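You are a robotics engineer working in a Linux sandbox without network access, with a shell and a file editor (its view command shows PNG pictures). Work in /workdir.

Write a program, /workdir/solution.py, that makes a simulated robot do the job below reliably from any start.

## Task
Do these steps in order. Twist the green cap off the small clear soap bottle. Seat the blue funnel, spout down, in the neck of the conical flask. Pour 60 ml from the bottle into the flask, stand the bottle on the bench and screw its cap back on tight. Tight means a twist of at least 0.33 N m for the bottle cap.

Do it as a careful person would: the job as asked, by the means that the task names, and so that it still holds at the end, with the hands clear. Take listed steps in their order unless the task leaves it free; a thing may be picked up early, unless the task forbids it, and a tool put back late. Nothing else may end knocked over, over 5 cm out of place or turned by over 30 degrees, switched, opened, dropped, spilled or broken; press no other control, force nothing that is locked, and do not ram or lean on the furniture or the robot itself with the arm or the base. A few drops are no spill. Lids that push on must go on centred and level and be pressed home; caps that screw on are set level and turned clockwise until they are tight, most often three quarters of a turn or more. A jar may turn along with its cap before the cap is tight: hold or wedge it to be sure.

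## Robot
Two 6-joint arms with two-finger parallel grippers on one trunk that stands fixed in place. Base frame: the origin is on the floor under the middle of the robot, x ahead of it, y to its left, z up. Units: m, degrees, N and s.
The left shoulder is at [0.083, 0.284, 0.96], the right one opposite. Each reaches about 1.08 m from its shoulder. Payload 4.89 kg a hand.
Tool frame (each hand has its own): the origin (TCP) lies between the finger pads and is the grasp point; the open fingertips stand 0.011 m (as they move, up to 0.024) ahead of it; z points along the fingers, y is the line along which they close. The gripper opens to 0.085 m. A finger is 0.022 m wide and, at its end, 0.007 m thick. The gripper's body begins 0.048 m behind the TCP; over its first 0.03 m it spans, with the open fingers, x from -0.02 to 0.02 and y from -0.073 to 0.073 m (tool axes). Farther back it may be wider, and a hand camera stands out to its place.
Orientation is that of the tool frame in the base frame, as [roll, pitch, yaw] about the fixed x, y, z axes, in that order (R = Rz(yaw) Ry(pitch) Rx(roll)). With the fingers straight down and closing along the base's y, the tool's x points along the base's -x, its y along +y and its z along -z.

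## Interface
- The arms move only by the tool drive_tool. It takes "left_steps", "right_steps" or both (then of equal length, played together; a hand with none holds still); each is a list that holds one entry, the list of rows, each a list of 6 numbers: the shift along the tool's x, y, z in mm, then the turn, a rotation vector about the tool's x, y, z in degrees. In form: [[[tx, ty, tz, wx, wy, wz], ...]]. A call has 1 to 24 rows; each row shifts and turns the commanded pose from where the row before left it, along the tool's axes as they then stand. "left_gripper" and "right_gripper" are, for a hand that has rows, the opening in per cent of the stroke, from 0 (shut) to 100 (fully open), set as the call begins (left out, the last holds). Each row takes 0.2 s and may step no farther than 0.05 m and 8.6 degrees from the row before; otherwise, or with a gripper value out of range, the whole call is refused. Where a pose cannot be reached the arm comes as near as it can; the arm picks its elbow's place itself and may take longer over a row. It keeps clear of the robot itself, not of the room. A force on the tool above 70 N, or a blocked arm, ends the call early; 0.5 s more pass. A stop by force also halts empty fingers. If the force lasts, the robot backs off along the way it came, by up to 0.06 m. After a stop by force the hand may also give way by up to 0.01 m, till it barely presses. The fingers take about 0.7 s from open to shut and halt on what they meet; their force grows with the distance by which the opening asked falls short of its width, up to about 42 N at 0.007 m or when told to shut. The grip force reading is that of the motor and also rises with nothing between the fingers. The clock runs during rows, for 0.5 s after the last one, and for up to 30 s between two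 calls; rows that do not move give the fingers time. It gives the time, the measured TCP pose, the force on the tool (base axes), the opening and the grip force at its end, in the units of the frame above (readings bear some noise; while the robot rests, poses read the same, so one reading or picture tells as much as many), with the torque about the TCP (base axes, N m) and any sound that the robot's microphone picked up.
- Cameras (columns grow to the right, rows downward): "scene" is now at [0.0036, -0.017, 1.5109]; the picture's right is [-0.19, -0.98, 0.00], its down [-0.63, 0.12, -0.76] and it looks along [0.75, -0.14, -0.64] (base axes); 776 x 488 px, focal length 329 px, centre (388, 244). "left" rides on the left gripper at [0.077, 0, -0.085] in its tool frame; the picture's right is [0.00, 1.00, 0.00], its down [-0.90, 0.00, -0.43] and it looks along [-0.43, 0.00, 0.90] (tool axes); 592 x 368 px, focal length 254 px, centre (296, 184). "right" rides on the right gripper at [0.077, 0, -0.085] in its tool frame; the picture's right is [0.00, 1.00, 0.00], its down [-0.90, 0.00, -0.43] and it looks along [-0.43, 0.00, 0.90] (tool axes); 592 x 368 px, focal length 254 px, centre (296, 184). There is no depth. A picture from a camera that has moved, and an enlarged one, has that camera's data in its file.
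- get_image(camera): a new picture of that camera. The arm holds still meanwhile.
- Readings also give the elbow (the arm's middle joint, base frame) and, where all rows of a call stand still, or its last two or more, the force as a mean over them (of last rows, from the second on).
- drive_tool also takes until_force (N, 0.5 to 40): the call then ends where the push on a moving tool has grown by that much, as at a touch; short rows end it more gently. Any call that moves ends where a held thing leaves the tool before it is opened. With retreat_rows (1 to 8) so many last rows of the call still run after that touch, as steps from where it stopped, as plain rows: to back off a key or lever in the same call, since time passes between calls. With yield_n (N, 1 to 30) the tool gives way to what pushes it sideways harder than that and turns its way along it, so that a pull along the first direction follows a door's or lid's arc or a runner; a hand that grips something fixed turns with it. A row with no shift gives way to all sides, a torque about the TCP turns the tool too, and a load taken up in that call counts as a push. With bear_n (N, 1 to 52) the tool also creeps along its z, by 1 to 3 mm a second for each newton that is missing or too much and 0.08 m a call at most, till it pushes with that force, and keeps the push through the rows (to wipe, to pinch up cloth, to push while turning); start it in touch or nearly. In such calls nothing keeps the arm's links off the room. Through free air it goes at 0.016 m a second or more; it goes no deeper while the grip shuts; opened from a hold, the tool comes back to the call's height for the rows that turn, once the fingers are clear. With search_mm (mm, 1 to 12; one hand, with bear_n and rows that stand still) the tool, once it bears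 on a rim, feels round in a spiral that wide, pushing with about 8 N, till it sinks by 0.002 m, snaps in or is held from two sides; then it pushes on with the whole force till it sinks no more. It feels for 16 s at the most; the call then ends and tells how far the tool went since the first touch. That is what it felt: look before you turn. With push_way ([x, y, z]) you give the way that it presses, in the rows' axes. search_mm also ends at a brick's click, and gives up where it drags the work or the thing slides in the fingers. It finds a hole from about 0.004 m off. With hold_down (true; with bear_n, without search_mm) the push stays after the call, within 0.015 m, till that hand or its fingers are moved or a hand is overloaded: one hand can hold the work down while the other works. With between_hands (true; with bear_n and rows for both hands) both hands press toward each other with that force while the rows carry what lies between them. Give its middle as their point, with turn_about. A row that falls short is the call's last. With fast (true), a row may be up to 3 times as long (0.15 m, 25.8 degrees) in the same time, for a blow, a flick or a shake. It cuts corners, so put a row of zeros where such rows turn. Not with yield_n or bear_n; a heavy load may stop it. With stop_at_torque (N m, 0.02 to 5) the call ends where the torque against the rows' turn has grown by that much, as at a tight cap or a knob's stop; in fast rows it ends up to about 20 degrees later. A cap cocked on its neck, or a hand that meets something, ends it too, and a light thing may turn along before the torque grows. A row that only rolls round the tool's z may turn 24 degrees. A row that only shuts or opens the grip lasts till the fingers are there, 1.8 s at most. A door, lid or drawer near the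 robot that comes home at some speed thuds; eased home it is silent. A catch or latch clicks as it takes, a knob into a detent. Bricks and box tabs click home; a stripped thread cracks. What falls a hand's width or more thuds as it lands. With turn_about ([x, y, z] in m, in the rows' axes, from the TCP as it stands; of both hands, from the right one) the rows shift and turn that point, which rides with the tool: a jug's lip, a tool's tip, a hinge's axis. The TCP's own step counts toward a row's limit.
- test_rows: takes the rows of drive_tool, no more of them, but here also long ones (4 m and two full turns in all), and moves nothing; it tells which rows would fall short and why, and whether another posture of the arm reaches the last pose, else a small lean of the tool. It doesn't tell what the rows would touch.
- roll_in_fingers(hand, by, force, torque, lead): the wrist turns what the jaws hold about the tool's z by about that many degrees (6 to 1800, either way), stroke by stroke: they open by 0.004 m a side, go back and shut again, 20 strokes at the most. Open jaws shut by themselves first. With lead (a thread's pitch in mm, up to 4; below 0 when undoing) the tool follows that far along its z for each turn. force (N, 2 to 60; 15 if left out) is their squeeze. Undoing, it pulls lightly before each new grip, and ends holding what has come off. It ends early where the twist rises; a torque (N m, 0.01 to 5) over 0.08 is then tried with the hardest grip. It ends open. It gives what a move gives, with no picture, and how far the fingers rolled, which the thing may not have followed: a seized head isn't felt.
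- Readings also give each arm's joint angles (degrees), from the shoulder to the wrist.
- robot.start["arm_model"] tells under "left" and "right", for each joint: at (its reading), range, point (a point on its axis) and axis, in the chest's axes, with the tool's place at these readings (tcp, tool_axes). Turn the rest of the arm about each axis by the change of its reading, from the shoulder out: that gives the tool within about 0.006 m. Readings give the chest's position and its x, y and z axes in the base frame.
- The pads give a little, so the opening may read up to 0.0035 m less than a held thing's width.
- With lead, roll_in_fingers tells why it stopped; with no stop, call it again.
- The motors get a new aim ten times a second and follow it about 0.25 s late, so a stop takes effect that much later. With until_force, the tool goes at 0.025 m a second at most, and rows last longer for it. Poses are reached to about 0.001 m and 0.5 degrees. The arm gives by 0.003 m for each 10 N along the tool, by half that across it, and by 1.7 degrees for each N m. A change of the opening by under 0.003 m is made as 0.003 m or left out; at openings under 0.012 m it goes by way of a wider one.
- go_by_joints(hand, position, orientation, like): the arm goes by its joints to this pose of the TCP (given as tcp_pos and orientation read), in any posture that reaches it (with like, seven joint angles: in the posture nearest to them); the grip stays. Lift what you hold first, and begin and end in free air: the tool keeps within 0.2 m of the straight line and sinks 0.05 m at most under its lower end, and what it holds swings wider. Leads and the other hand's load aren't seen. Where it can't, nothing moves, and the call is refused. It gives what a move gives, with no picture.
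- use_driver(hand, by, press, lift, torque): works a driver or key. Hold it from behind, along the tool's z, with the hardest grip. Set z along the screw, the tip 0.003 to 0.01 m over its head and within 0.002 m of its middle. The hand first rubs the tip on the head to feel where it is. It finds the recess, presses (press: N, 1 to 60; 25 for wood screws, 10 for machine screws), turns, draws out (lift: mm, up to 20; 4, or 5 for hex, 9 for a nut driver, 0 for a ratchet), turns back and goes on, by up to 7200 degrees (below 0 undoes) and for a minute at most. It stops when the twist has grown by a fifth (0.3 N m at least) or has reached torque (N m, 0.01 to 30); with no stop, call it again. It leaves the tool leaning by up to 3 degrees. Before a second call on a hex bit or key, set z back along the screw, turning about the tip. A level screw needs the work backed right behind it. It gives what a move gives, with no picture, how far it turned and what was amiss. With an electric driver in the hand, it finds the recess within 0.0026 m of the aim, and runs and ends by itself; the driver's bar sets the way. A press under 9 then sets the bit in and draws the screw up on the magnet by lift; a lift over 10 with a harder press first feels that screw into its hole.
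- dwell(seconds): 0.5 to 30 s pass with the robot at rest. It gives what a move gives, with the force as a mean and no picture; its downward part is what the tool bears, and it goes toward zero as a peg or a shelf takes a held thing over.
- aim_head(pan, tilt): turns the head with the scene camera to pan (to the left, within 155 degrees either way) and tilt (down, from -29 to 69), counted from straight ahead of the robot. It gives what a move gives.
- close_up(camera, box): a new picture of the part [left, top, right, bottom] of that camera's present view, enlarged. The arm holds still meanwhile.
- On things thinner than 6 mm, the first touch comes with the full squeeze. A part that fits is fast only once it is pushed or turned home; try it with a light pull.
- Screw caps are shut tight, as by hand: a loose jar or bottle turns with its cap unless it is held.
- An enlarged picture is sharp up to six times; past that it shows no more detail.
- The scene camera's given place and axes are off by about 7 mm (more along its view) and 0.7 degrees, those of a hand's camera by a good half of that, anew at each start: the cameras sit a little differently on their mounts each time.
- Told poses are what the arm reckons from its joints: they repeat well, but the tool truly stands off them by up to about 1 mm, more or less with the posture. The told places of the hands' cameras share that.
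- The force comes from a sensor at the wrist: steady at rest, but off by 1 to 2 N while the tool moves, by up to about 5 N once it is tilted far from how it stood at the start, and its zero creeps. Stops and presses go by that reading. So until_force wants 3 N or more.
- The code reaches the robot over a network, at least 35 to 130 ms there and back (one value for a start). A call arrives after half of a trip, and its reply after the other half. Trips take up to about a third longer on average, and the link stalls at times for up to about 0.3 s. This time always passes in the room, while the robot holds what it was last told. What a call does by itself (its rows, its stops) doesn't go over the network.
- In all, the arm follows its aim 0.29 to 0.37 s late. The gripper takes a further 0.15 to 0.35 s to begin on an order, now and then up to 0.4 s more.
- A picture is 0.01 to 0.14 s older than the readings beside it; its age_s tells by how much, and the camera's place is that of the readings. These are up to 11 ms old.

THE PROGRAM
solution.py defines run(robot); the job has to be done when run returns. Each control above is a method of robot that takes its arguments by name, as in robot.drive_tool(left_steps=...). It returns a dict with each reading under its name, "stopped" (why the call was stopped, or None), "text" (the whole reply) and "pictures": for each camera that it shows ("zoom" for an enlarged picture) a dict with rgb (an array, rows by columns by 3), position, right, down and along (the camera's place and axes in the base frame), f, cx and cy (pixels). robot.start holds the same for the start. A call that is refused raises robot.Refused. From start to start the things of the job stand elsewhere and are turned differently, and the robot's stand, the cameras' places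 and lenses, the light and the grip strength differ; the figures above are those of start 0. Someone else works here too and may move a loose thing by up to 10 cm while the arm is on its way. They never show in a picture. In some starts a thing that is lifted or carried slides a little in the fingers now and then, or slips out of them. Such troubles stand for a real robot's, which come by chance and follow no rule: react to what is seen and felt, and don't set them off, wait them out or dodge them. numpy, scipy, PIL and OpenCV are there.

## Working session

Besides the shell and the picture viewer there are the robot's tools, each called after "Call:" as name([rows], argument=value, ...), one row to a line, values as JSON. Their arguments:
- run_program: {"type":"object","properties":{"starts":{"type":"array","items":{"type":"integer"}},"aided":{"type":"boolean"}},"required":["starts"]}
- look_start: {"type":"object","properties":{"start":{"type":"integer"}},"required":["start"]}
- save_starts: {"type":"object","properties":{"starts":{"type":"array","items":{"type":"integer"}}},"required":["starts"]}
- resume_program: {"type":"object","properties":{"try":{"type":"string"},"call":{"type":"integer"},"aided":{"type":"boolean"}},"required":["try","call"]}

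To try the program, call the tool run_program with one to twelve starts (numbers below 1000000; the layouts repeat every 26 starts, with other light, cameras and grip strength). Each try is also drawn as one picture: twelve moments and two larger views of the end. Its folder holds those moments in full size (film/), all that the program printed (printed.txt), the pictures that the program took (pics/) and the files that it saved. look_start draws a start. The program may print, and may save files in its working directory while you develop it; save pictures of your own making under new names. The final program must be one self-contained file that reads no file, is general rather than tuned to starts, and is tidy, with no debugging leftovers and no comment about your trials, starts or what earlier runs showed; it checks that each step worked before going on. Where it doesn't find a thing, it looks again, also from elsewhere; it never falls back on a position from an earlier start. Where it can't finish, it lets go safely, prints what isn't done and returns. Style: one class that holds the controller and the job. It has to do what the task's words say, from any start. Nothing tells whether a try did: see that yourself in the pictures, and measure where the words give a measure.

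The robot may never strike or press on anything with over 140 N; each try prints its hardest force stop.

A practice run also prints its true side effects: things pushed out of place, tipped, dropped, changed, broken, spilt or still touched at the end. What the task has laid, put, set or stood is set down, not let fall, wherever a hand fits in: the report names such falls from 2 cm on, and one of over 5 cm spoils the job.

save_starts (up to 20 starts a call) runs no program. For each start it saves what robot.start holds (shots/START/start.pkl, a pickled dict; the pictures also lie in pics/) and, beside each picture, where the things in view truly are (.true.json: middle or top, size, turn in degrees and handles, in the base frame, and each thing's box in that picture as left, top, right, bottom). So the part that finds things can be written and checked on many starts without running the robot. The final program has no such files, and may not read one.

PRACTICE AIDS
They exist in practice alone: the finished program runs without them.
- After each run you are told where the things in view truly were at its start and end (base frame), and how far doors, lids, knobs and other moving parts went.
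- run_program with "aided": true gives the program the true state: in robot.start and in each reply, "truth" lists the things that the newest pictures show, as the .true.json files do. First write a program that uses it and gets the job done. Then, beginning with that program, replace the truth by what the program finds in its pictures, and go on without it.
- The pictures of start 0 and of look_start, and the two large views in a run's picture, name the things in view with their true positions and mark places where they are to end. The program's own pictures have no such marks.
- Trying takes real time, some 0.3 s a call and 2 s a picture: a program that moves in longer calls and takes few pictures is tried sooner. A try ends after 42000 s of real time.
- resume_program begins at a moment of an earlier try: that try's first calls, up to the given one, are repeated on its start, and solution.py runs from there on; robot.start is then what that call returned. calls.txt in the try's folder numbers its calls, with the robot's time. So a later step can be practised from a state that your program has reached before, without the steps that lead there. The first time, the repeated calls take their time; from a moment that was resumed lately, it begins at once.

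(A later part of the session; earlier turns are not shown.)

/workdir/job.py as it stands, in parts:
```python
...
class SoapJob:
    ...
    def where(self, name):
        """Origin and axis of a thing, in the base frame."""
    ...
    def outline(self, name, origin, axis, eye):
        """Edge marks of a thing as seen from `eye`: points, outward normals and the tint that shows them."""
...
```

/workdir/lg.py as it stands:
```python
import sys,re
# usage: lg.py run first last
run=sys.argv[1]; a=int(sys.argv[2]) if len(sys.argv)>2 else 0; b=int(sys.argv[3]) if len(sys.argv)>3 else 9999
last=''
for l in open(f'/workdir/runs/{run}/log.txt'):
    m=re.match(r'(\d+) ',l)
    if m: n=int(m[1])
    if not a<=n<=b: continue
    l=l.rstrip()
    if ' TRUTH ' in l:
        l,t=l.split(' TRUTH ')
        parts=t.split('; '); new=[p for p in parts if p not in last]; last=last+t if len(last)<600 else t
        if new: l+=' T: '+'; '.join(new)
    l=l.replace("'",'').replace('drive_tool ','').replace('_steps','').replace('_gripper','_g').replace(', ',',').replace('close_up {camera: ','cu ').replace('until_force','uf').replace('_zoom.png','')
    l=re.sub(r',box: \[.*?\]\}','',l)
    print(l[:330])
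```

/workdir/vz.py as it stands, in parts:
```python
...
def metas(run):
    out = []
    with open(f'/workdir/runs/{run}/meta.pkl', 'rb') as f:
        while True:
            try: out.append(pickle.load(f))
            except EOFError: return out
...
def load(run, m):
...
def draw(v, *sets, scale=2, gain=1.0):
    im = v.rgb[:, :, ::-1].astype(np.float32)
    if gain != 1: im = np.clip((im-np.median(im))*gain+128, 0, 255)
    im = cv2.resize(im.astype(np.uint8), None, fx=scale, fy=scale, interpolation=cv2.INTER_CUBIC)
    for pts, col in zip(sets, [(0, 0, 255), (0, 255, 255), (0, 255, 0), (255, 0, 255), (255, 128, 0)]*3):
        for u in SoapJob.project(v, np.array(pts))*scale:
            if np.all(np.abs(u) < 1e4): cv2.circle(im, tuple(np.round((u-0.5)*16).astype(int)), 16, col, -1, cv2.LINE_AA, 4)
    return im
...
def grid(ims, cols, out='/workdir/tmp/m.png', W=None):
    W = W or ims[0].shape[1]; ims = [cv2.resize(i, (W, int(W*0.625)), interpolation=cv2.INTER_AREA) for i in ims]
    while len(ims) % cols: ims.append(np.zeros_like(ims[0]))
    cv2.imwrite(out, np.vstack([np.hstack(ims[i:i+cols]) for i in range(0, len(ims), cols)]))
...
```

Call:
run_program(starts=[8,9,17,24,11,16,18,21,23,10,14,22], aided=true)

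```text
start 8: the program ran to its end; ended at 438 s after 291 calls; force stops 0; side effects: none; picture: runs/024_start8/film.png
truly, at the start (base frame, m): soap bottle middle [0.849, 0.12, 0.869], turned -1.0 degrees; funnel middle [0.736, -0.238, 0.862], turned 39.0 degrees; conical flask middle [0.981, 0.158, 0.867], turned 1.0 degrees
truly, at the end (base frame, m): soap bottle middle [0.759, 0.078, 0.869], turned -6.0 degrees; funnel middle [0.991, 0.155, 0.937], turned -18.0 degrees; conical flask middle [0.981, 0.158, 0.867], turned 1.0 degrees; bottle cap middle [0.759, 0.078, 0.932], turned -93.0 degrees; heat press tester power switch middle [0.895, 0.51, 0.97], turned to -7.0 degrees (shut -7.0, open 7.0)
truly, parts that move: heat press tester power switch turns from -7 (shut) to 7 (open) degrees: -7 at the start, -7 to -7 on the way, -7 at the end; heat press tester start button slides from 0 (shut) to 4 (open) mm: -0 at the start, -0 to -0 on the way, -0 at the end; heat press tester heat dial turns from 0 (shut) to 160 (open) degrees: 0 at the start, 0 to 0 on the way, 0 at the end
Trying to twist the cap off: the bottle slipped out of the left hand.
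Done; the flask holds 62 ml.

start 9: the program ran to its end; ended at 416 s after 272 calls; force stops 0; side effects: none; picture: runs/024_start9/film.png
truly, at the start (base frame, m): soap bottle middle [0.785, 0.29, 0.869], turned -21.0 degrees; funnel middle [0.827, 0.07, 0.862], turned -36.0 degrees; conical flask middle [0.991, 0.107, 0.867], turned -107.0 degrees; bottle cap middle [0.785, 0.29, 0.932], turned -21.0 degrees
truly, at the end (base frame, m): soap bottle middle [0.729, -0.081, 0.869], turned -38.0 degrees; funnel middle [0.994, 0.117, 0.937], turned 74.0 degrees; conical flask middle [0.991, 0.107, 0.867], turned -107.0 degrees; bottle cap middle [0.729, -0.081, 0.932], turned -131.0 degrees
truly, parts that move: heat press tester power switch turns from -7 (shut) to 7 (open) degrees: -7 at the start, -7 to -7 on the way, -7 at the end; heat press tester start button slides from 0 (shut) to 4 (open) mm: -0 at the start, -0 to -0 on the way, -0 at the end; heat press tester heat dial turns from 0 (shut) to 160 (open) degrees: 0 at the start, 0 to 0 on the way, 0 at the end
Done; the flask holds 59 ml.

start 17: the program ran to its end; ended at 497 s after 327 calls; force stops 0; side effects: none; picture: runs/024_start17/film.png
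truly, at the start (base frame, m): soap bottle middle [1.001, 0.174, 0.869], turned 21.0 degrees; funnel middle [0.731, -0.044, 0.862], turned 122.0 degrees; conical flask middle [0.776, 0.161, 0.867], turned -167.0 degrees
truly, at the end (base frame, m): soap bottle middle [0.851, -0.199, 0.869], turned -1.0 degrees; funnel middle [0.776, 0.151, 0.937], turned -88.0 degrees; conical flask middle [0.776, 0.161, 0.867], turned -167.0 degrees; bottle cap middle [0.851, -0.199, 0.932], turned -89.0 degrees
truly, parts that move: heat press tester start button slides from 0 (shut) to 4 (open) mm: -0 at the start, -0 to -0 on the way, -0 at the end; heat press tester heat dial turns from 0 (shut) to 160 (open) degrees: 0 at the start, 0 to 0 on the way, 0 at the end; heat press tester power switch turns from -7 (shut) to 7 (open) degrees: -7 at the start, -7 to -7 on the way, -7 at the end; rub tester specimen clamp turns from 0 (shut) to 100 (open) degrees: -0 at the start, -0 to -0 on the way, -0 at the end
Trying to pour 60 ml: the level in the flask was not made out.
Done; the flask holds 60 ml.

start 24: the program ran to its end; ended at 805 s after 480 calls; force stops 0; side effects: soap bottle/cap tipped; picture: runs/024_start24/film.png
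truly, at the start (base frame, m): soap bottle middle [0.88, 0.23, 0.869], turned 17.0 degrees; funnel middle [0.9, -0.166, 0.862], turned 164.0 degrees; conical flask middle [1.042, 0.129, 0.867], turned -60.0 degrees
truly, at the end (base frame, m): soap bottle middle [0.739, 0.098, 0.869], turned 10.0 degrees; funnel middle [1.035, 0.122, 0.937], turned -135.0 degrees; conical flask middle [1.042, 0.129, 0.867], turned -60.0 degrees
truly, parts that move: heat press tester power switch turns from -7 (shut) to 7 (open) degrees: -7 at the start, -7 to -7 on the way, -7 at the end; heat press tester start button slides from 0 (shut) to 4 (open) mm: -0 at the start, -0 to -0 on the way, -0 at the end; heat press tester heat dial turns from 0 (shut) to 160 (open) degrees: 0 at the start, 0 to 0 on the way, 0 at the end; heat press tester hot plate lid turns from 0 (shut) to 100 (open) degrees: -0 at the start, -0 to -0 on the way, -0 at the end
Trying to twist the cap off: the cap slipped out of the right hand.
Trying to screw the cap on: the cap did not go over the neck.
Trying to screw the cap on: the cap did not go over the neck.
Trying to screw the cap on: the cap did not go over the neck.
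Trying to screw the cap on: the cap did not go over the neck.
Trying to screw the cap on: the cap did not go over the neck.
Trying to screw the cap on: the cap did not go over the neck.
Trying to screw the cap on: the cap slipped out of the right hand.
Not done: screw the cap on; leave the funnel seated.

start 11: the program ran to its end; ended at 438 s after 319 calls; force stops 0; side effects: none; picture: runs/024_start11/film.png
truly, at the start (base frame, m): soap bottle middle [1.006, 0.126, 0.869], turned -55.0 degrees; funnel middle [0.829, -0.186, 0.862], turned 162.0 degrees; conical flask middle [0.835, 0.217, 0.867], turned 84.0 degrees
truly, at the end (base frame, m): soap bottle middle [0.809, 0.0, 0.869], turned -101.0 degrees; funnel middle [0.863, 0.215, 0.936], turned -126.0 degrees; conical flask middle [0.868, 0.223, 0.867], turned 85.0 degrees
truly, parts that move: heat press tester start button slides from 0 (shut) to 4 (open) mm: -0 at the start, -0 to -0 on the way, -0 at the end; heat press tester power switch turns from -7 (shut) to 7 (open) degrees: -7 at the start, -7 to -7 on the way, -7 at the end; heat press tester heat dial turns from 0 (shut) to 160 (open) degrees: 0 at the start, 0 to 0 on the way, 0 at the end
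Trying to twist the cap off: the bottle slipped out of the left hand.
Trying to twist the cap off: the bottle slipped out of the left hand.
Done; the flask holds 61 ml.

start 16: the program ran to its end; ended at 480 s after 305 calls; force stops 0; side effects: none; picture: runs/024_start16/film.png
truly, at the start (base frame, m): soap bottle middle [0.838, 0.386, 0.869], turned 35.0 degrees; funnel middle [1.085, -0.297, 0.862], turned 95.0 degrees; conical flask middle [0.886, -0.112, 0.867], turned 2.0 degrees
truly, at the end (base frame, m): soap bottle middle [0.738, 0.098, 0.869], turned -26.0 degrees; funnel middle [0.886, -0.122, 0.936], turned -88.0 degrees; conical flask middle [0.886, -0.112, 0.867], turned 2.0 degrees; bottle cap middle [0.738, 0.098, 0.932], turned -113.0 degrees
truly, parts that move: heat press tester power switch turns from -7 (shut) to 7 (open) degrees: -7 at the start, -7 to -7 on the way, -7 at the end; heat press tester start button slides from 0 (shut) to 4 (open) mm: -0 at the start, -0 to -0 on the way, -0 at the end; heat press tester heat dial turns from 0 (shut) to 160 (open) degrees: 0 at the start, 0 to 0 on the way, 0 at the end; heat press tester hot plate lid turns from 0 (shut) to 100 (open) degrees: -0 at the start, -0 to -0 on the way, -0 at the end; heat press tester hot plate slides from 0 (shut) to 8 (open) mm: -0 at the start, -0 to -0 on the way, -0 at the end; rub tester specimen clamp turns from 0 (shut) to 100 (open) degrees: -0 at the start, -0 to -0 on the way, -0 at the end; rub tester arm turns from 0 (shut) to 100 (open) degrees: -0 at the start, -0 to -0 on the way, -0 at the end
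Trying to screw the cap on: the cap slipped out of the right hand.
Done; the flask holds 60 ml.

start 18: the program ran to its end; ended at 256 s after 239 calls; force stops 0; side effects: none; picture: runs/024_start18/film.png
truly, at the start (base frame, m): soap bottle middle [0.749, 0.154, 0.869], turned -79.0 degrees; funnel middle [0.768, -0.183, 0.862], turned -27.0 degrees; conical flask middle [0.733, 0.019, 0.867], turned -38.0 degrees; bottle cap middle [0.749, 0.154, 0.932], turned -79.0 degrees
truly, at the end (base frame, m): soap bottle middle [0.747, 0.205, 0.869], turned -53.0 degrees; funnel middle [0.909, 0.284, 0.824], turned -20.0 degrees; conical flask middle [0.724, 0.032, 0.867], turned -37.0 degrees; bottle cap middle [0.743, 0.381, 0.809], turned 127.0 degrees; heat press tester power switch middle [0.945, 0.51, 0.97], turned to -7.0 degrees (shut -7.0, open 7.0); heat press tester heat dial middle [1.155, 0.47, 0.974], turned to 0.0 degrees (shut 0.0, open 160.0)
truly, parts that move: heat press tester power switch turns from -7 (shut) to 7 (open) degrees: -7 at the start, -7 to -7 on the way, -7 at the end; heat press tester start button slides from 0 (shut) to 4 (open) mm: -0 at the start, -0 to -0 on the way, -0 at the end; heat press tester hot plate lid turns from 0 (shut) to 100 (open) degrees: -0 at the start, -0 to -0 on the way, -0 at the end; heat press tester heat dial turns from 0 (shut) to 160 (open) degrees: 0 at the start, 0 to 0 on the way, 0 at the end; heat press tester hot plate slides from 0 (shut) to 8 (open) mm: -0 at the start, -0 to -0 on the way, -0 at the end
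Trying to seat the funnel: the spout met the flask.
Trying to seat the funnel: the spout met the flask.
Trying to seat the funnel: the spout met the flask.
Trying to seat the funnel: the spout met the flask.
Trying to seat the funnel: the spout met the flask.
Trying to seat the funnel: the spout met the flask.
Trying to seat the funnel: the spout met the flask.
The left hand stays where it is: no free way for the left arm.
Not done: seat the funnel; pour 60 ml; stand the bottle; screw the cap on; leave the funnel seated.

start 21: the program ran to its end; ended at 398 s after 236 calls; force stops 0; side effects: none; picture: runs/024_start21/film.png
truly, at the start (base frame, m): soap bottle middle [0.743, 0.141, 0.869], turned -70.0 degrees; funnel middle [0.887, -0.101, 0.862], turned -75.0 degrees; conical flask middle [0.754, -0.14, 0.867], turned 175.0 degrees; bottle cap middle [0.743, 0.141, 0.932], turned -70.0 degrees
truly, at the end (base frame, m): soap bottle middle [0.741, 0.142, 0.869], turned -74.0 degrees; funnel middle [0.753, -0.13, 0.937], turned 96.0 degrees; conical flask middle [0.754, -0.14, 0.867], turned 175.0 degrees; bottle cap middle [0.741, 0.142, 0.932], turned -159.0 degrees
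truly, parts that move: heat press tester power switch turns from -7 (shut) to 7 (open) degrees: -7 at the start, -7 to -7 on the way, -7 at the end; heat press tester start button slides from 0 (shut) to 4 (open) mm: -0 at the start, -0 to -0 on the way, -0 at the end; heat press tester heat dial turns from 0 (shut) to 160 (open) degrees: 0 at the start, 0 to 0 on the way, 0 at the end; heat press tester hot plate lid turns from 0 (shut) to 100 (open) degrees: -0 at the start, -0 to -0 on the way, -0 at the end; heat press tester hot plate slides from 0 (shut) to 8 (open) mm: -0 at the start, -0 to -0 on the way, -0 at the end
Done; the flask holds 59 ml.

start 23: the program ran to its end; ended at 402 s after 273 calls; force stops 0; side effects: none; picture: runs/024_start23/film.png
truly, at the start (base frame, m): soap bottle middle [0.718, 0.389, 0.869], turned 140.0 degrees; funnel middle [0.701, -0.316, 0.862], turned -138.0 degrees; conical flask middle [0.709, 0.031, 0.867], turned -108.0 degrees; bottle cap middle [0.718, 0.389, 0.932], turned 140.0 degrees
truly, at the end (base frame, m): soap bottle middle [0.636, 0.22, 0.869], turned 125.0 degrees; funnel middle [0.707, 0.042, 0.936], turned 103.0 degrees; conical flask middle [0.709, 0.032, 0.867], turned -107.0 degrees; bottle cap middle [0.636, 0.22, 0.932], turned 40.0 degrees; heat press tester power switch middle [0.845, 0.51, 0.97], turned to -7.0 degrees (shut -7.0, open 7.0)
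truly, parts that move: heat press tester power switch turns from -7 (shut) to 7 (open) degrees: -7 at the start, -7 to -7 on the way, -7 at the end; heat press tester start button slides from 0 (shut) to 4 (open) mm: -0 at the start, -0 to -0 on the way, -0 at the end; heat press tester hot plate lid turns from 0 (shut) to 100 (open) degrees: -0 at the start, -0 to -0 on the way, -0 at the end; heat press tester hot plate slides from 0 (shut) to 8 (open) mm: -0 at the start, -0 to -0 on the way, -0 at the end; heat press tester heat dial turns from 0 (shut) to 160 (open) degrees: 0 at the start, 0 to 0 on the way, 0 at the end
Done; the flask holds 61 ml.

start 10: the program ran to its end; ended at 429 s after 286 calls; force stops 0; side effects: none; picture: runs/024_start10/film.png
truly, at the start (base frame, m): soap bottle middle [0.765, -0.111, 0.869], turned -65.0 degrees; funnel middle [0.821, -0.332, 0.862], turned -24.0 degrees; conical flask middle [0.849, 0.009, 0.867], turned -158.0 degrees
truly, at the end (base frame, m): soap bottle middle [0.725, -0.1, 0.869], turned -79.0 degrees; funnel middle [0.857, 0.015, 0.937], turned 37.0 degrees; conical flask middle [0.849, 0.009, 0.867], turned -158.0 degrees; bottle cap middle [0.725, -0.1, 0.932], turned -159.0 degrees
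truly, parts that move: heat press tester power switch turns from -7 (shut) to 7 (open) degrees: -7 at the start, -7 to -7 on the way, -7 at the end; heat press tester start button slides from 0 (shut) to 4 (open) mm: -0 at the start, -0 to -0 on the way, -0 at the end; heat press tester heat dial turns from 0 (shut) to 160 (open) degrees: 0 at the start, 0 to 0 on the way, 0 at the end
Done; the flask holds 61 ml.

start 14: the program ran to its end; ended at 418 s after 281 calls; force stops 0; side effects: none; picture: runs/024_start14/film.png
truly, at the start (base frame, m): soap bottle middle [0.683, 0.301, 0.869], turned 30.0 degrees; funnel middle [0.809, -0.254, 0.862], turned 23.0 degrees; conical flask middle [0.702, 0.081, 0.867], turned -107.0 degrees; bottle cap middle [0.683, 0.301, 0.932], turned 30.0 degrees
truly, at the end (base frame, m): soap bottle middle [0.693, 0.298, 0.869], turned 18.0 degrees; funnel middle [0.712, 0.079, 0.937], turned -11.0 degrees; conical flask middle [0.702, 0.081, 0.867], turned -107.0 degrees; bottle cap middle [0.693, 0.298, 0.932], turned -81.0 degrees; heat press tester power switch middle [0.895, 0.51, 0.97], turned to -7.0 degrees (shut -7.0, open 7.0)
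truly, parts that move: heat press tester power switch turns from -7 (shut) to 7 (open) degrees: -7 at the start, -7 to -7 on the way, -7 at the end; heat press tester start button slides from 0 (shut) to 4 (open) mm: -0 at the start, -0 to -0 on the way, -0 at the end; heat press tester heat dial turns from 0 (shut) to 160 (open) degrees: 0 at the start, 0 to 0 on the way, 0 at the end; heat press tester hot plate lid turns from 0 (shut) to 100 (open) degrees: -0 at the start, -0 to -0 on the way, -0 at the end; heat press tester hot plate slides from 0 (shut) to 8 (open) mm: -0 at the start, -0 to -0 on the way, -0 at the end
Trying to twist the cap off: the bottle found nothing to rest on.
Done; the flask holds 61 ml.

start 22: the program ran to its end; ended at 404 s after 274 calls; force stops 0; side effects: none; picture: runs/024_start22/film.png
truly, at the start (base frame, m): soap bottle middle [0.872, 0.346, 0.869], turned 43.0 degrees; funnel middle [0.963, 0.001, 0.862], turned 149.0 degrees; conical flask middle [0.967, 0.19, 0.867], turned 119.0 degrees
truly, at the end (base frame, m): soap bottle middle [0.801, 0.022, 0.869], turned 21.0 degrees; funnel middle [0.963, 0.181, 0.937], turned -111.0 degrees; conical flask middle [0.967, 0.19, 0.867], turned 119.0 degrees
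truly, parts that move: heat press tester power switch turns from -7 (shut) to 7 (open) degrees: -7 at the start, -7 to -7 on the way, -7 at the end; heat press tester start button slides from 0 (shut) to 4 (open) mm: -0 at the start, -0 to -0 on the way, -0 at the end; heat press tester heat dial turns from 0 (shut) to 160 (open) degrees: 0 at the start, 0 to 0 on the way, 0 at the end; heat press tester hot plate slides from 0 (shut) to 8 (open) mm: -0 at the start, -0 to -0 on the way, -0 at the end; heat press tester hot plate lid turns from 0 (shut) to 100 (open) degrees: -0 at the start, -0 to -0 on the way, -0 at the end
Done; the flask holds 59 ml.
```

```bash
cd /workdir; ls runs | tail -14 | tr '\n' ' '; echo; grep -n "TROUBLE" runs/024_start18/log.txt | cut -c1-200; n=$(grep "TROUBLE" runs/024_start18/log.txt | head -1 | cut -d' ' -f1); python lg.py 024_start18 $((n-22)) $((n+3)) | cut -c1-330
```

```text
020_start8 020_start9 024_start10 024_start11 024_start14 024_start16 024_start17 024_start18 024_start21 024_start22 024_start23 024_start24 024_start8 024_start9 
207:136    # TROUBLE seat_funnel RuntimeError('the spout met the flask') ['seat_funnel:1403', 'lower_funnel:1435']
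240:154    # TROUBLE seat_funnel RuntimeError('the spout met the flask') ['seat_funnel:1403', 'lower_funnel:1435']
266:168    # TROUBLE seat_funnel RuntimeError('the spout met the flask') ['seat_funnel:1403', 'lower_funnel:1435']
292:182    # TROUBLE seat_funnel RuntimeError('the spout met the flask') ['seat_funnel:1403', 'lower_funnel:1435']
318:196    # TROUBLE seat_funnel RuntimeError('the spout met the flask') ['seat_funnel:1403', 'lower_funnel:1435']
344:210    # TROUBLE seat_funnel RuntimeError('the spout met the flask') ['seat_funnel:1403', 'lower_funnel:1435']
370:224    # TROUBLE seat_funnel RuntimeError('the spout met the flask') ['seat_funnel:1403', 'lower_funnel:1435']
114 {left: 16,uf: 4} t=163.7 p=[0.7469,0.0093,1.0837] F=[-1.5,1.4,-2.0] T=[-0.24,-0.2,0.1] w=0.0345/0.1 q=[83.2,227.2,29.7,5.3]
115 {left: 2,left_g: 0} t=165.5 p=[0.7464,0.0095,1.0833] F=[-5.2,1.6,-1.6] T=[-0.14,-0.14,0.02] w=0.006/44.1 q=[82.7,228.1,29.3,6.4]
116 {right: 2,right_g: 60} t=167.2 p=[0.7995,-0.1065,1.0823] F=[-2.3,-0.2,-1.5] T=[0.3,-0.23,-0.34] w=0.0515/0.1 q=[94.1,187.3,45.6,90.4]
117 {right: 3} t=168.5 p=[0.7661,-0.1812,1.1016] F=[-1.3,-0.3,-1.6] T=[0.3,-0.18,-0.23] w=0.0515/0.0 q=[102.7,183.7,39.1,84.4]
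118 cu scene -> 136 T: bottle [0.747,0.205,0.869] y-53.0 t0; funnel [0.811,-0.058,1.072] y0.0 t89; flask [0.733,0.019,0.867] y-38.0 t0
119 cu left -> 137
120 cu right -> 138
120    # refine funnel [-0.0001 -0.001   0.0001] 0.07 [0.47 0.45 0.64]
120    # examine funnel [-0.0007 -0.0005 -0.0031] 1.8 0.27
120    #    err [-17.7   7.6  16.3] tilt 85.3 true 89
121 {right: 21} t=174.1 p=[0.5498,-0.3605,1.1997] F=[-0.4,0.0,-1.2] T=[0.18,-0.14,-0.11] w=0.0515/0.1 q=[119.0,125.3,50.5,-47.8]
122 {right: 2,right_g: 100} t=175.9 p=[0.5499,-0.3605,1.1997] F=[-0.6,0.1,-0.9] T=[0.15,-0.13,-0.13] w=0.0853/0.0 q=[119.0,125.4,50.5,-47.8]
123 cu right -> 142 T: funnel [0.811,-0.057,1.072] y1.0 t90
123    # confirm right flask [ 0.7277 -0.0043  0.8   ] 0.2 -0.0001
124 cu scene -> 143
124    # confirm scene flask [0.7372 0.0019 0.8   ] 0.14 -0.0
125 get_image {camera: left} -> 144_left.png
126 get_image {camera: right} -> 145_right.png
127 cu right -> 146
127    # confirm right flask [0.7376 0.0215 0.8   ] 0.84 0.001
128 {left: 24} t=182.6 p=[0.7023,0.0427,1.1013] F=[-0.9,0.2,-0.6] T=[-0.02,-0.14,0.03] w=0.0053/43.4 q=[91.2,144.2,74.0,-86.7]
129 {left: 5} t=184.3 p=[0.6942,0.0493,1.0777] F=[-0.2,0.1,-1.0] T=[-0.01,-0.09,0.0] w=0.0053/43.7 q=[88.0,135.6,84.3,-104.4]
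130 cu left -> 150 T: funnel [0.762,0.027,1.019] y43.0 t171; cap [0.743,0.381,0.809] y127.0 t0
130    # confirm left flask [0.7295 0.0132 0.8   ] 0.51 0.0002
131 cu right -> 151
131    # confirm right bottle [0.7514 0.2074 0.8   ] 0.62 0.0
132 cu scene -> 152
133 cu left -> 153
134 cu right -> 154
134    # refine funnel [ 0.0013 -0.0003  0.0007] 1.21 [0.63 0.53 0.22]
134    # examine funnel [ 0.0062  0.0003 -0.0127] 3.3 0.24
134    #    err [-23.7   4.9  14.4] tilt 176.4 true 171
135 {left: 2} t=186.3 p=[0.6877,0.0288,1.0609] F=[-0.3,0.8,-0.9] T=[-0.1,-0.08,-0.04] w=0.0053/43.0 q=[87.6,135.8,85.2,-96.3]
136 {left: 17,uf: 3} t=190.5 p=[0.6878,0.0286,0.9973] F=[-0.4,0.2,-1.4] T=[-0.04,-0.13,-0.01] w=0.0053/42.8 q=[92.6,143.8,85.0,-96.3] >> ["stopped in row 17 (left hand): the force on the tool changed by as much as was asked; the commanded pose now lies on the rows line,as far along as the tool got"]
136    # TROUBLE seat_funnel RuntimeError(the spout met the flask) [seat_funnel:1403,lower_funnel:1435]
136    # STATE fail_136 at call 136
137 dwell {seconds: 1.5}
138 {right: 2,right_g: 100} t=193.7 p=[0.5498,-0.3605,1.1997] F=[-0.8,-0.2,-0.8] T=[0.19,-0.11,-0.1] w=0.0853/0.0 q=[119.0,125.4,50.5,-47.8]
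138    # STATE recover_138 at call 138
139 cu scene -> 159 T: funnel [0.754,0.01,0.936] y48.0 t174; flask [0.723,0.032,0.867] y-38.0 t0
```

```bash
cd /workdir; grep -n "TROUBLE\|cap early\|hollow" runs/024_start24/log.txt | cut -c1-200; n=$(grep "TROUBLE" runs/024_start24/log.txt | head -1 | cut -d' ' -f1); python lg.py 024_start24 $((n-1)) $((n+34)) | cut -c1-250
```

```text
98:67    # TROUBLE uncap RuntimeError('the cap slipped out of the right hand') ['uncap:1249', 'leave_cap:1266', 'stand:1129', 'go:358', 'follow:331', 'check_loads:354']
116:80    # hollow left True [-51.2 -51.3 -51.3 -53.  -55.5 -57.3 -56.8 -55.9 -54.5 -54.2 -54.1 -53.9 -53.5]
391:240    # cap early 0.01396743585386273
393:241    # cap early 0.013867435853862742
394:241    # TROUBLE recap RuntimeError('the cap did not go over the neck') ['recap:1705', 'set_cap:1659']
456:281    # cap early 0.013567678273192718
458:282    # cap early 0.013567678273192718
459:282    # TROUBLE recap RuntimeError('the cap did not go over the neck') ['recap:1705', 'set_cap:1659']
519:321    # cap early 0.013992507941569587
521:322    # cap early 0.014092507941569576
522:322    # TROUBLE recap RuntimeError('the cap did not go over the neck') ['recap:1705', 'set_cap:1659']
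582:361    # cap early 0.014033146366464133
584:362    # cap early 0.014133146366464122
585:362    # TROUBLE recap RuntimeError('the cap did not go over the neck') ['recap:1705', 'set_cap:1659']
643:399    # cap early 0.013894479481403987
645:400    # cap early 0.013894479481403987
646:400    # TROUBLE recap RuntimeError('the cap did not go over the neck') ['recap:1705', 'set_cap:1659']
707:440    # cap early 0.0138784715260728
709:441    # cap early 0.01377847152607281
710:441    # TROUBLE recap RuntimeError('the cap did not go over the neck') ['recap:1705', 'set_cap:1659']
763:476    # TROUBLE recap RuntimeError('the cap slipped out of the right hand') ['recap:1705', 'set_cap:1648', 'travel:392', 'follow:331', 'check_loads:354']
66 {right: 5} t=109.3 p=[0.7533,-0.0594,0.8478] F=[0.7,0.0,-0.7] T=[-0.02,0.09,-0.01] w=0.0/25.1 q=[65.1,111.6,91.0,-9.3] >> [stopped in row 5 (right hand): the held thing left the tool; the commanded pose is now the measured one]
67 dwell {seconds: 1}
67    # TROUBLE uncap RuntimeError(the cap slipped out of the right hand) [uncap:1249,leave_cap:1266,stand:1129,go:358,follow:331,check_loads:354]
67    # STATE fail_67 at call 67
68 dwell {seconds: 1.5}
69 {right: 2,right_g: 100} t=115.0 p=[0.7534,-0.0596,0.8478] F=[0.6,-0.1,-0.7] T=[-0.01,0.08,0.0] w=0.0853/0.1 q=[65.1,111.7,91.0,-9.3]
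70 {right: 16} t=118.8 p=[0.5503,-0.36,1.2006] F=[3.1,2.8,1.2] T=[-0.42,0.34,-0.13] w=0.0853/0.0 q=[118.8,125.5,50.8,-47.7]
71 {left: 2,left_g: 100} t=120.2 p=[0.7323,0.1012,0.8627] F=[0.4,0.2,-5.2] T=[-0.31,-0.52,-0.05] w=0.0848/0.0 q=[104.9,44.9,-74.5,-1.6]
72 {left: 15} t=123.9 p=[0.5501,0.3597,1.1998] F=[0.4,-0.3,-4.9] T=[-0.23,-0.51,0.0] w=0.0848/0.0 q=[107.9,-22.2,-38.6,-19.6]
73 cu left -> 086 T: bottle [0.736,0.099,0.869] y10.0 t0; funnel [0.9,-0.166,0.862] y164.0 t0; flask [1.042,0.129,0.867] y-60.0 t0
73    # confirm left bottle [0.7353 0.0982 0.8   ] 0.72 0.0004
74 cu scene -> 087
75 cu left -> 088
76 cu right -> 089
76    # refine cap [ 0.0003 -0.0003 -0.0004] 0.17 [0.09 0.07 0.15]
77 cu scene -> 090
78 cu scene -> 091
79 cu left -> 093
80 cu right -> 094
80    # refine cap [-0.0004  0.0003 -0.0013] 2.09 [0.76 0.52 1.  ]
80    # hollow left True [-51.2 -51.3 -51.3 -53.  -55.5 -57.3 -56.8 -55.9 -54.5 -54.2 -54.1 -53.9 -53.5]
80    # STATE recover_80 at call 80
80    # STATE uncap_80 at call 80
81 go_by_joints {hand: left} t=144.9 p=[0.5503,0.3603,1.1998] F=[-0.2,-0.4,-3.7] T=[-0.15,-0.28,0.03] w=0.0848/0.0 q=[118.9,125.5,50.7,-47.5]
82 cu left -> 096
82    # confirm left flask [1.0461 0.1293 0.8   ] 0.95 0.0008
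83 cu right -> 097
83    # confirm right funnel [ 0.9054 -0.1694  0.8   ] 0.81 -0.0012
84 {right: 13,right_g: 70} t=149.1 p=[0.8564,-0.1825,0.9835] F=[2.3,1.4,1.9] T=[-0.3,0.36,-0.13] w=0.0593/0.0 q=[88.0,168.5,81.9,-8.1]
85 cu left -> 100 T: cap [0.731,-0.034,0.809] y-120.0 t180
85    # confirm left cap [ 0.736  -0.0362  0.8   ] 1.0 -0.0005
86 cu right -> 101
86    # confirm right funnel [ 0.9096 -0.1689  0.8   ] 1.0 0.0002
87 {right: 1} t=150.2 p=[0.8574,-0.1846,0.9565] F=[2.4,2.0,2.0] T=[-0.37,0.36,-0.18] w=0.0593/0.0 q=[89.0,171.7,81.7,-8.3]
88 cu right -> 103
88    # confirm right funnel [ 0.9098 -0.1691  0.8   ] 0.98 -0.0002
89 {right: 15,uf: 4} t=154.0 p=[0.9052,-0.1705,0.9069] F=[2.2,1.5,1.8] T=[-0.3,0.34,-0.13] w=0.0593/0.0 q=[79.6,171.9,82.3,-7.7]
90 cu right -> 105
90    # confirm right funnel [ 0.91   -0.1693  0.8   ] 0.99 0.0004
91 {right: 2} t=155.2 p=[0.9051,-0.1692,0.9056] F=[2.8,2.1,1.8] T=[-0.36,0.37,-0.17] w=0.0593/0.0 q=[79.6,172.0,82.4,-7.6]
92 {right: 2} t=156.2 p=[0.9064,-0.1702,0.9068] F=[2.7,2.2,1.5] T=[-0.36,0.34,-0.18] w=0.0593/0.2 q=[79.4,171.8,82.3,-7.7]
93 {right: 2,right_g: 0} t=158.2 p=[0.9064,-0.1705,0.9068] F=[2.2,2.4,1.1] T=[-0.37,0.26,-0.23] w=0.0177/48.0 q=[79.4,171.8,82.2,-7.8]
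94 {right: 24} t=163.7 p=[0.7902,-0.1068,1.0822] F=[3.2,2.4,0.6] T=[-0.4,0.19,0.06] w=0.0177/47.7 q=[95.8,187.4,45.8,90.2]
95 cu scene -> 111 T: funnel [0.789,-0.063,1.088] y179.0 t90
96 cu left -> 112
97 cu right -> 113
97    # refine funnel [ 0.0013  0.0013 -0.0003] 2.16 [0.4  0.77 1.  ]
97    # examine funnel [-0.0004  0.0009  0.0001] 2.2 0.72
97    #    err [ 6.1  0.4 -8.5] tilt 91.2 true 90
98 {left: 11,left_g: 100} t=167.3 p=[0.6754,0.101,1.082] F=[0.4,0.7,-4.9] T=[-0.56,-0.23,-0.11] w=0.0848/0.1 q=[107.7,231.9,28.3,-2.6]
99 cu scene -> 116
100 cu left -> 117
101 cu right -> 118
101    # refine funnel [-0.0006  0.0019  0.0002] 0.84 [0.39 0.87 1.  ]
101    # examine funnel [-0.0004 -0.0006  0.0008] 1.3 0.73
101    #    err [ 5.7  0.7 -8.4] tilt 90.2 true 90
```

```bash
cd /workdir; cat > t.py <<'E'
from vz import *
ims=[]
for run,ns in (('024_start24',(78,79,80)),('024_start18',(105,106,107,110,111,112,118,119,120,132,133,134))):
  for m in metas(run):
    if m['n'] in ns:
        j,v,m=load(run,m); name='cap' if '24' in run[4:] else 'funnel'
        o,a=j.where(name)
        im=draw(v,j.outline(name,o,a,v.eye)[0],scale=1.2); cv2.putText(im,f"{run} {m['n']} {v.name}",(5,25),0,0.8,(0,0,255),2); ims.append(im)
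grid(ims,3,W=620)
E
python t.py;  python lg.py 024_start18 92 114 | cut -c1-250
```

```text
92 get_image {camera: left} -> 107_left.png T: bottle [0.747,0.205,0.869] y-53.0 t0; funnel [0.768,-0.183,0.862] y-27.0 t0; flask [0.733,0.019,0.867] y-38.0 t0; cap [0.743,0.381,0.809] y127.0 t0
93 cu left -> 108
93    # confirm left flask [0.7365 0.0013 0.8   ] 0.67 0.0004
94 cu right -> 109
94    # confirm right funnel [ 0.7628 -0.1783  0.8   ] 0.91 0.001
95 {right: 10,right_g: 70} t=141.2 p=[0.714,-0.1966,0.9833] F=[-0.6,-0.9,-0.3] T=[0.22,-0.05,0.02] w=0.0592/0.0 q=[113.6,178.3,79.5,-11.0]
96 cu right -> 111
96    # confirm right flask [ 0.7388 -0.0019  0.8   ] 0.23 0.0001
97 cu left -> 112
97    # confirm left flask [0.7364 0.001  0.8   ] 0.67 0.0002
98 cu right -> 113
98    # confirm right funnel [ 0.7602 -0.1788  0.8   ] 0.89 0.0012
99 {right: 1} t=142.5 p=[0.7111,-0.196,0.9558] F=[0.0,-0.7,-0.3] T=[0.22,0.0,0.02] w=0.0592/0.0 q=[115.2,182.5,79.9,-10.5]
100 cu right -> 115
100    # confirm right funnel [ 0.7604 -0.1787  0.8   ] 0.94 0.0014
101 {right: 14,uf: 4} t=146.1 p=[0.7577,-0.1796,0.9062] F=[-0.5,-1.1,-0.1] T=[0.23,-0.04,0.03] w=0.0592/0.1 q=[107.9,185.4,80.5,-10.0]
102 cu right -> 118
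102    # confirm right funnel [ 0.7594 -0.179   0.8   ] 0.93 0.0008
103 {right: 2,right_g: 0} t=148.2 p=[0.7577,-0.1796,0.9062] F=[-1.1,-0.8,0.0] T=[0.21,-0.09,-0.02] w=0.0173/45.6 q=[107.9,185.5,80.3,-9.9]
104 {right: 24} t=153.7 p=[0.7999,-0.1062,1.0823] F=[-1.8,-0.3,-1.0] T=[0.2,-0.16,-0.28] w=0.0173/45.4 q=[94.0,187.2,45.8,90.4]
105 cu scene -> 121 T: funnel [0.804,-0.062,1.072] y-1.0 t90
106 cu left -> 122
107 cu right -> 124
107    # refine funnel [ 0.0006 -0.001  -0.0001] 0.22 [0.1  0.42 1.  ]
107    # examine funnel [ 0.0017  0.0004 -0.003 ] 2.2 0.33
107    #    err [-2.1 -1.4  9.3] tilt 91.1 true 90
108 {left: 11,left_g: 100} t=157.3 p=[0.6817,0.0996,1.0852] F=[-1.8,1.8,-0.8] T=[-0.08,-0.16,0.08] w=0.0848/0.0 q=[106.3,231.5,28.3,-1.9]
109 cu scene -> 126
110 cu left -> 127
111 cu right -> 128
111    # refine funnel [-0.0018 -0.0004  0.0008] 1.57 [0.49 0.75 0.67]
111    # examine funnel [ 0.0077 -0.0004  0.0068] 7.6 0.43
111    #    err [-9.6  9.  13.4] tilt 87.1 true 90
112 get_image {camera: left} -> 129_left.png
112    # tab [ 0.2411 -0.0683 -0.9681] 2.7056036
113 {left: 2,left_g: 40} t=159.8 p=[0.7158,0.0783,1.078] F=[-2.2,1.4,-1.8] T=[-0.22,-0.19,0.19] w=0.0345/0.0 q=[92.9,233.7,23.1,6.8]
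114 {left: 16,uf: 4} t=163.7 p=[0.7469,0.0093,1.0837] F=[-1.5,1.4,-2.0] T=[-0.24,-0.2,0.1] w=0.0345/0.1 q=[83.2,227.2,29.7,5.3]
```

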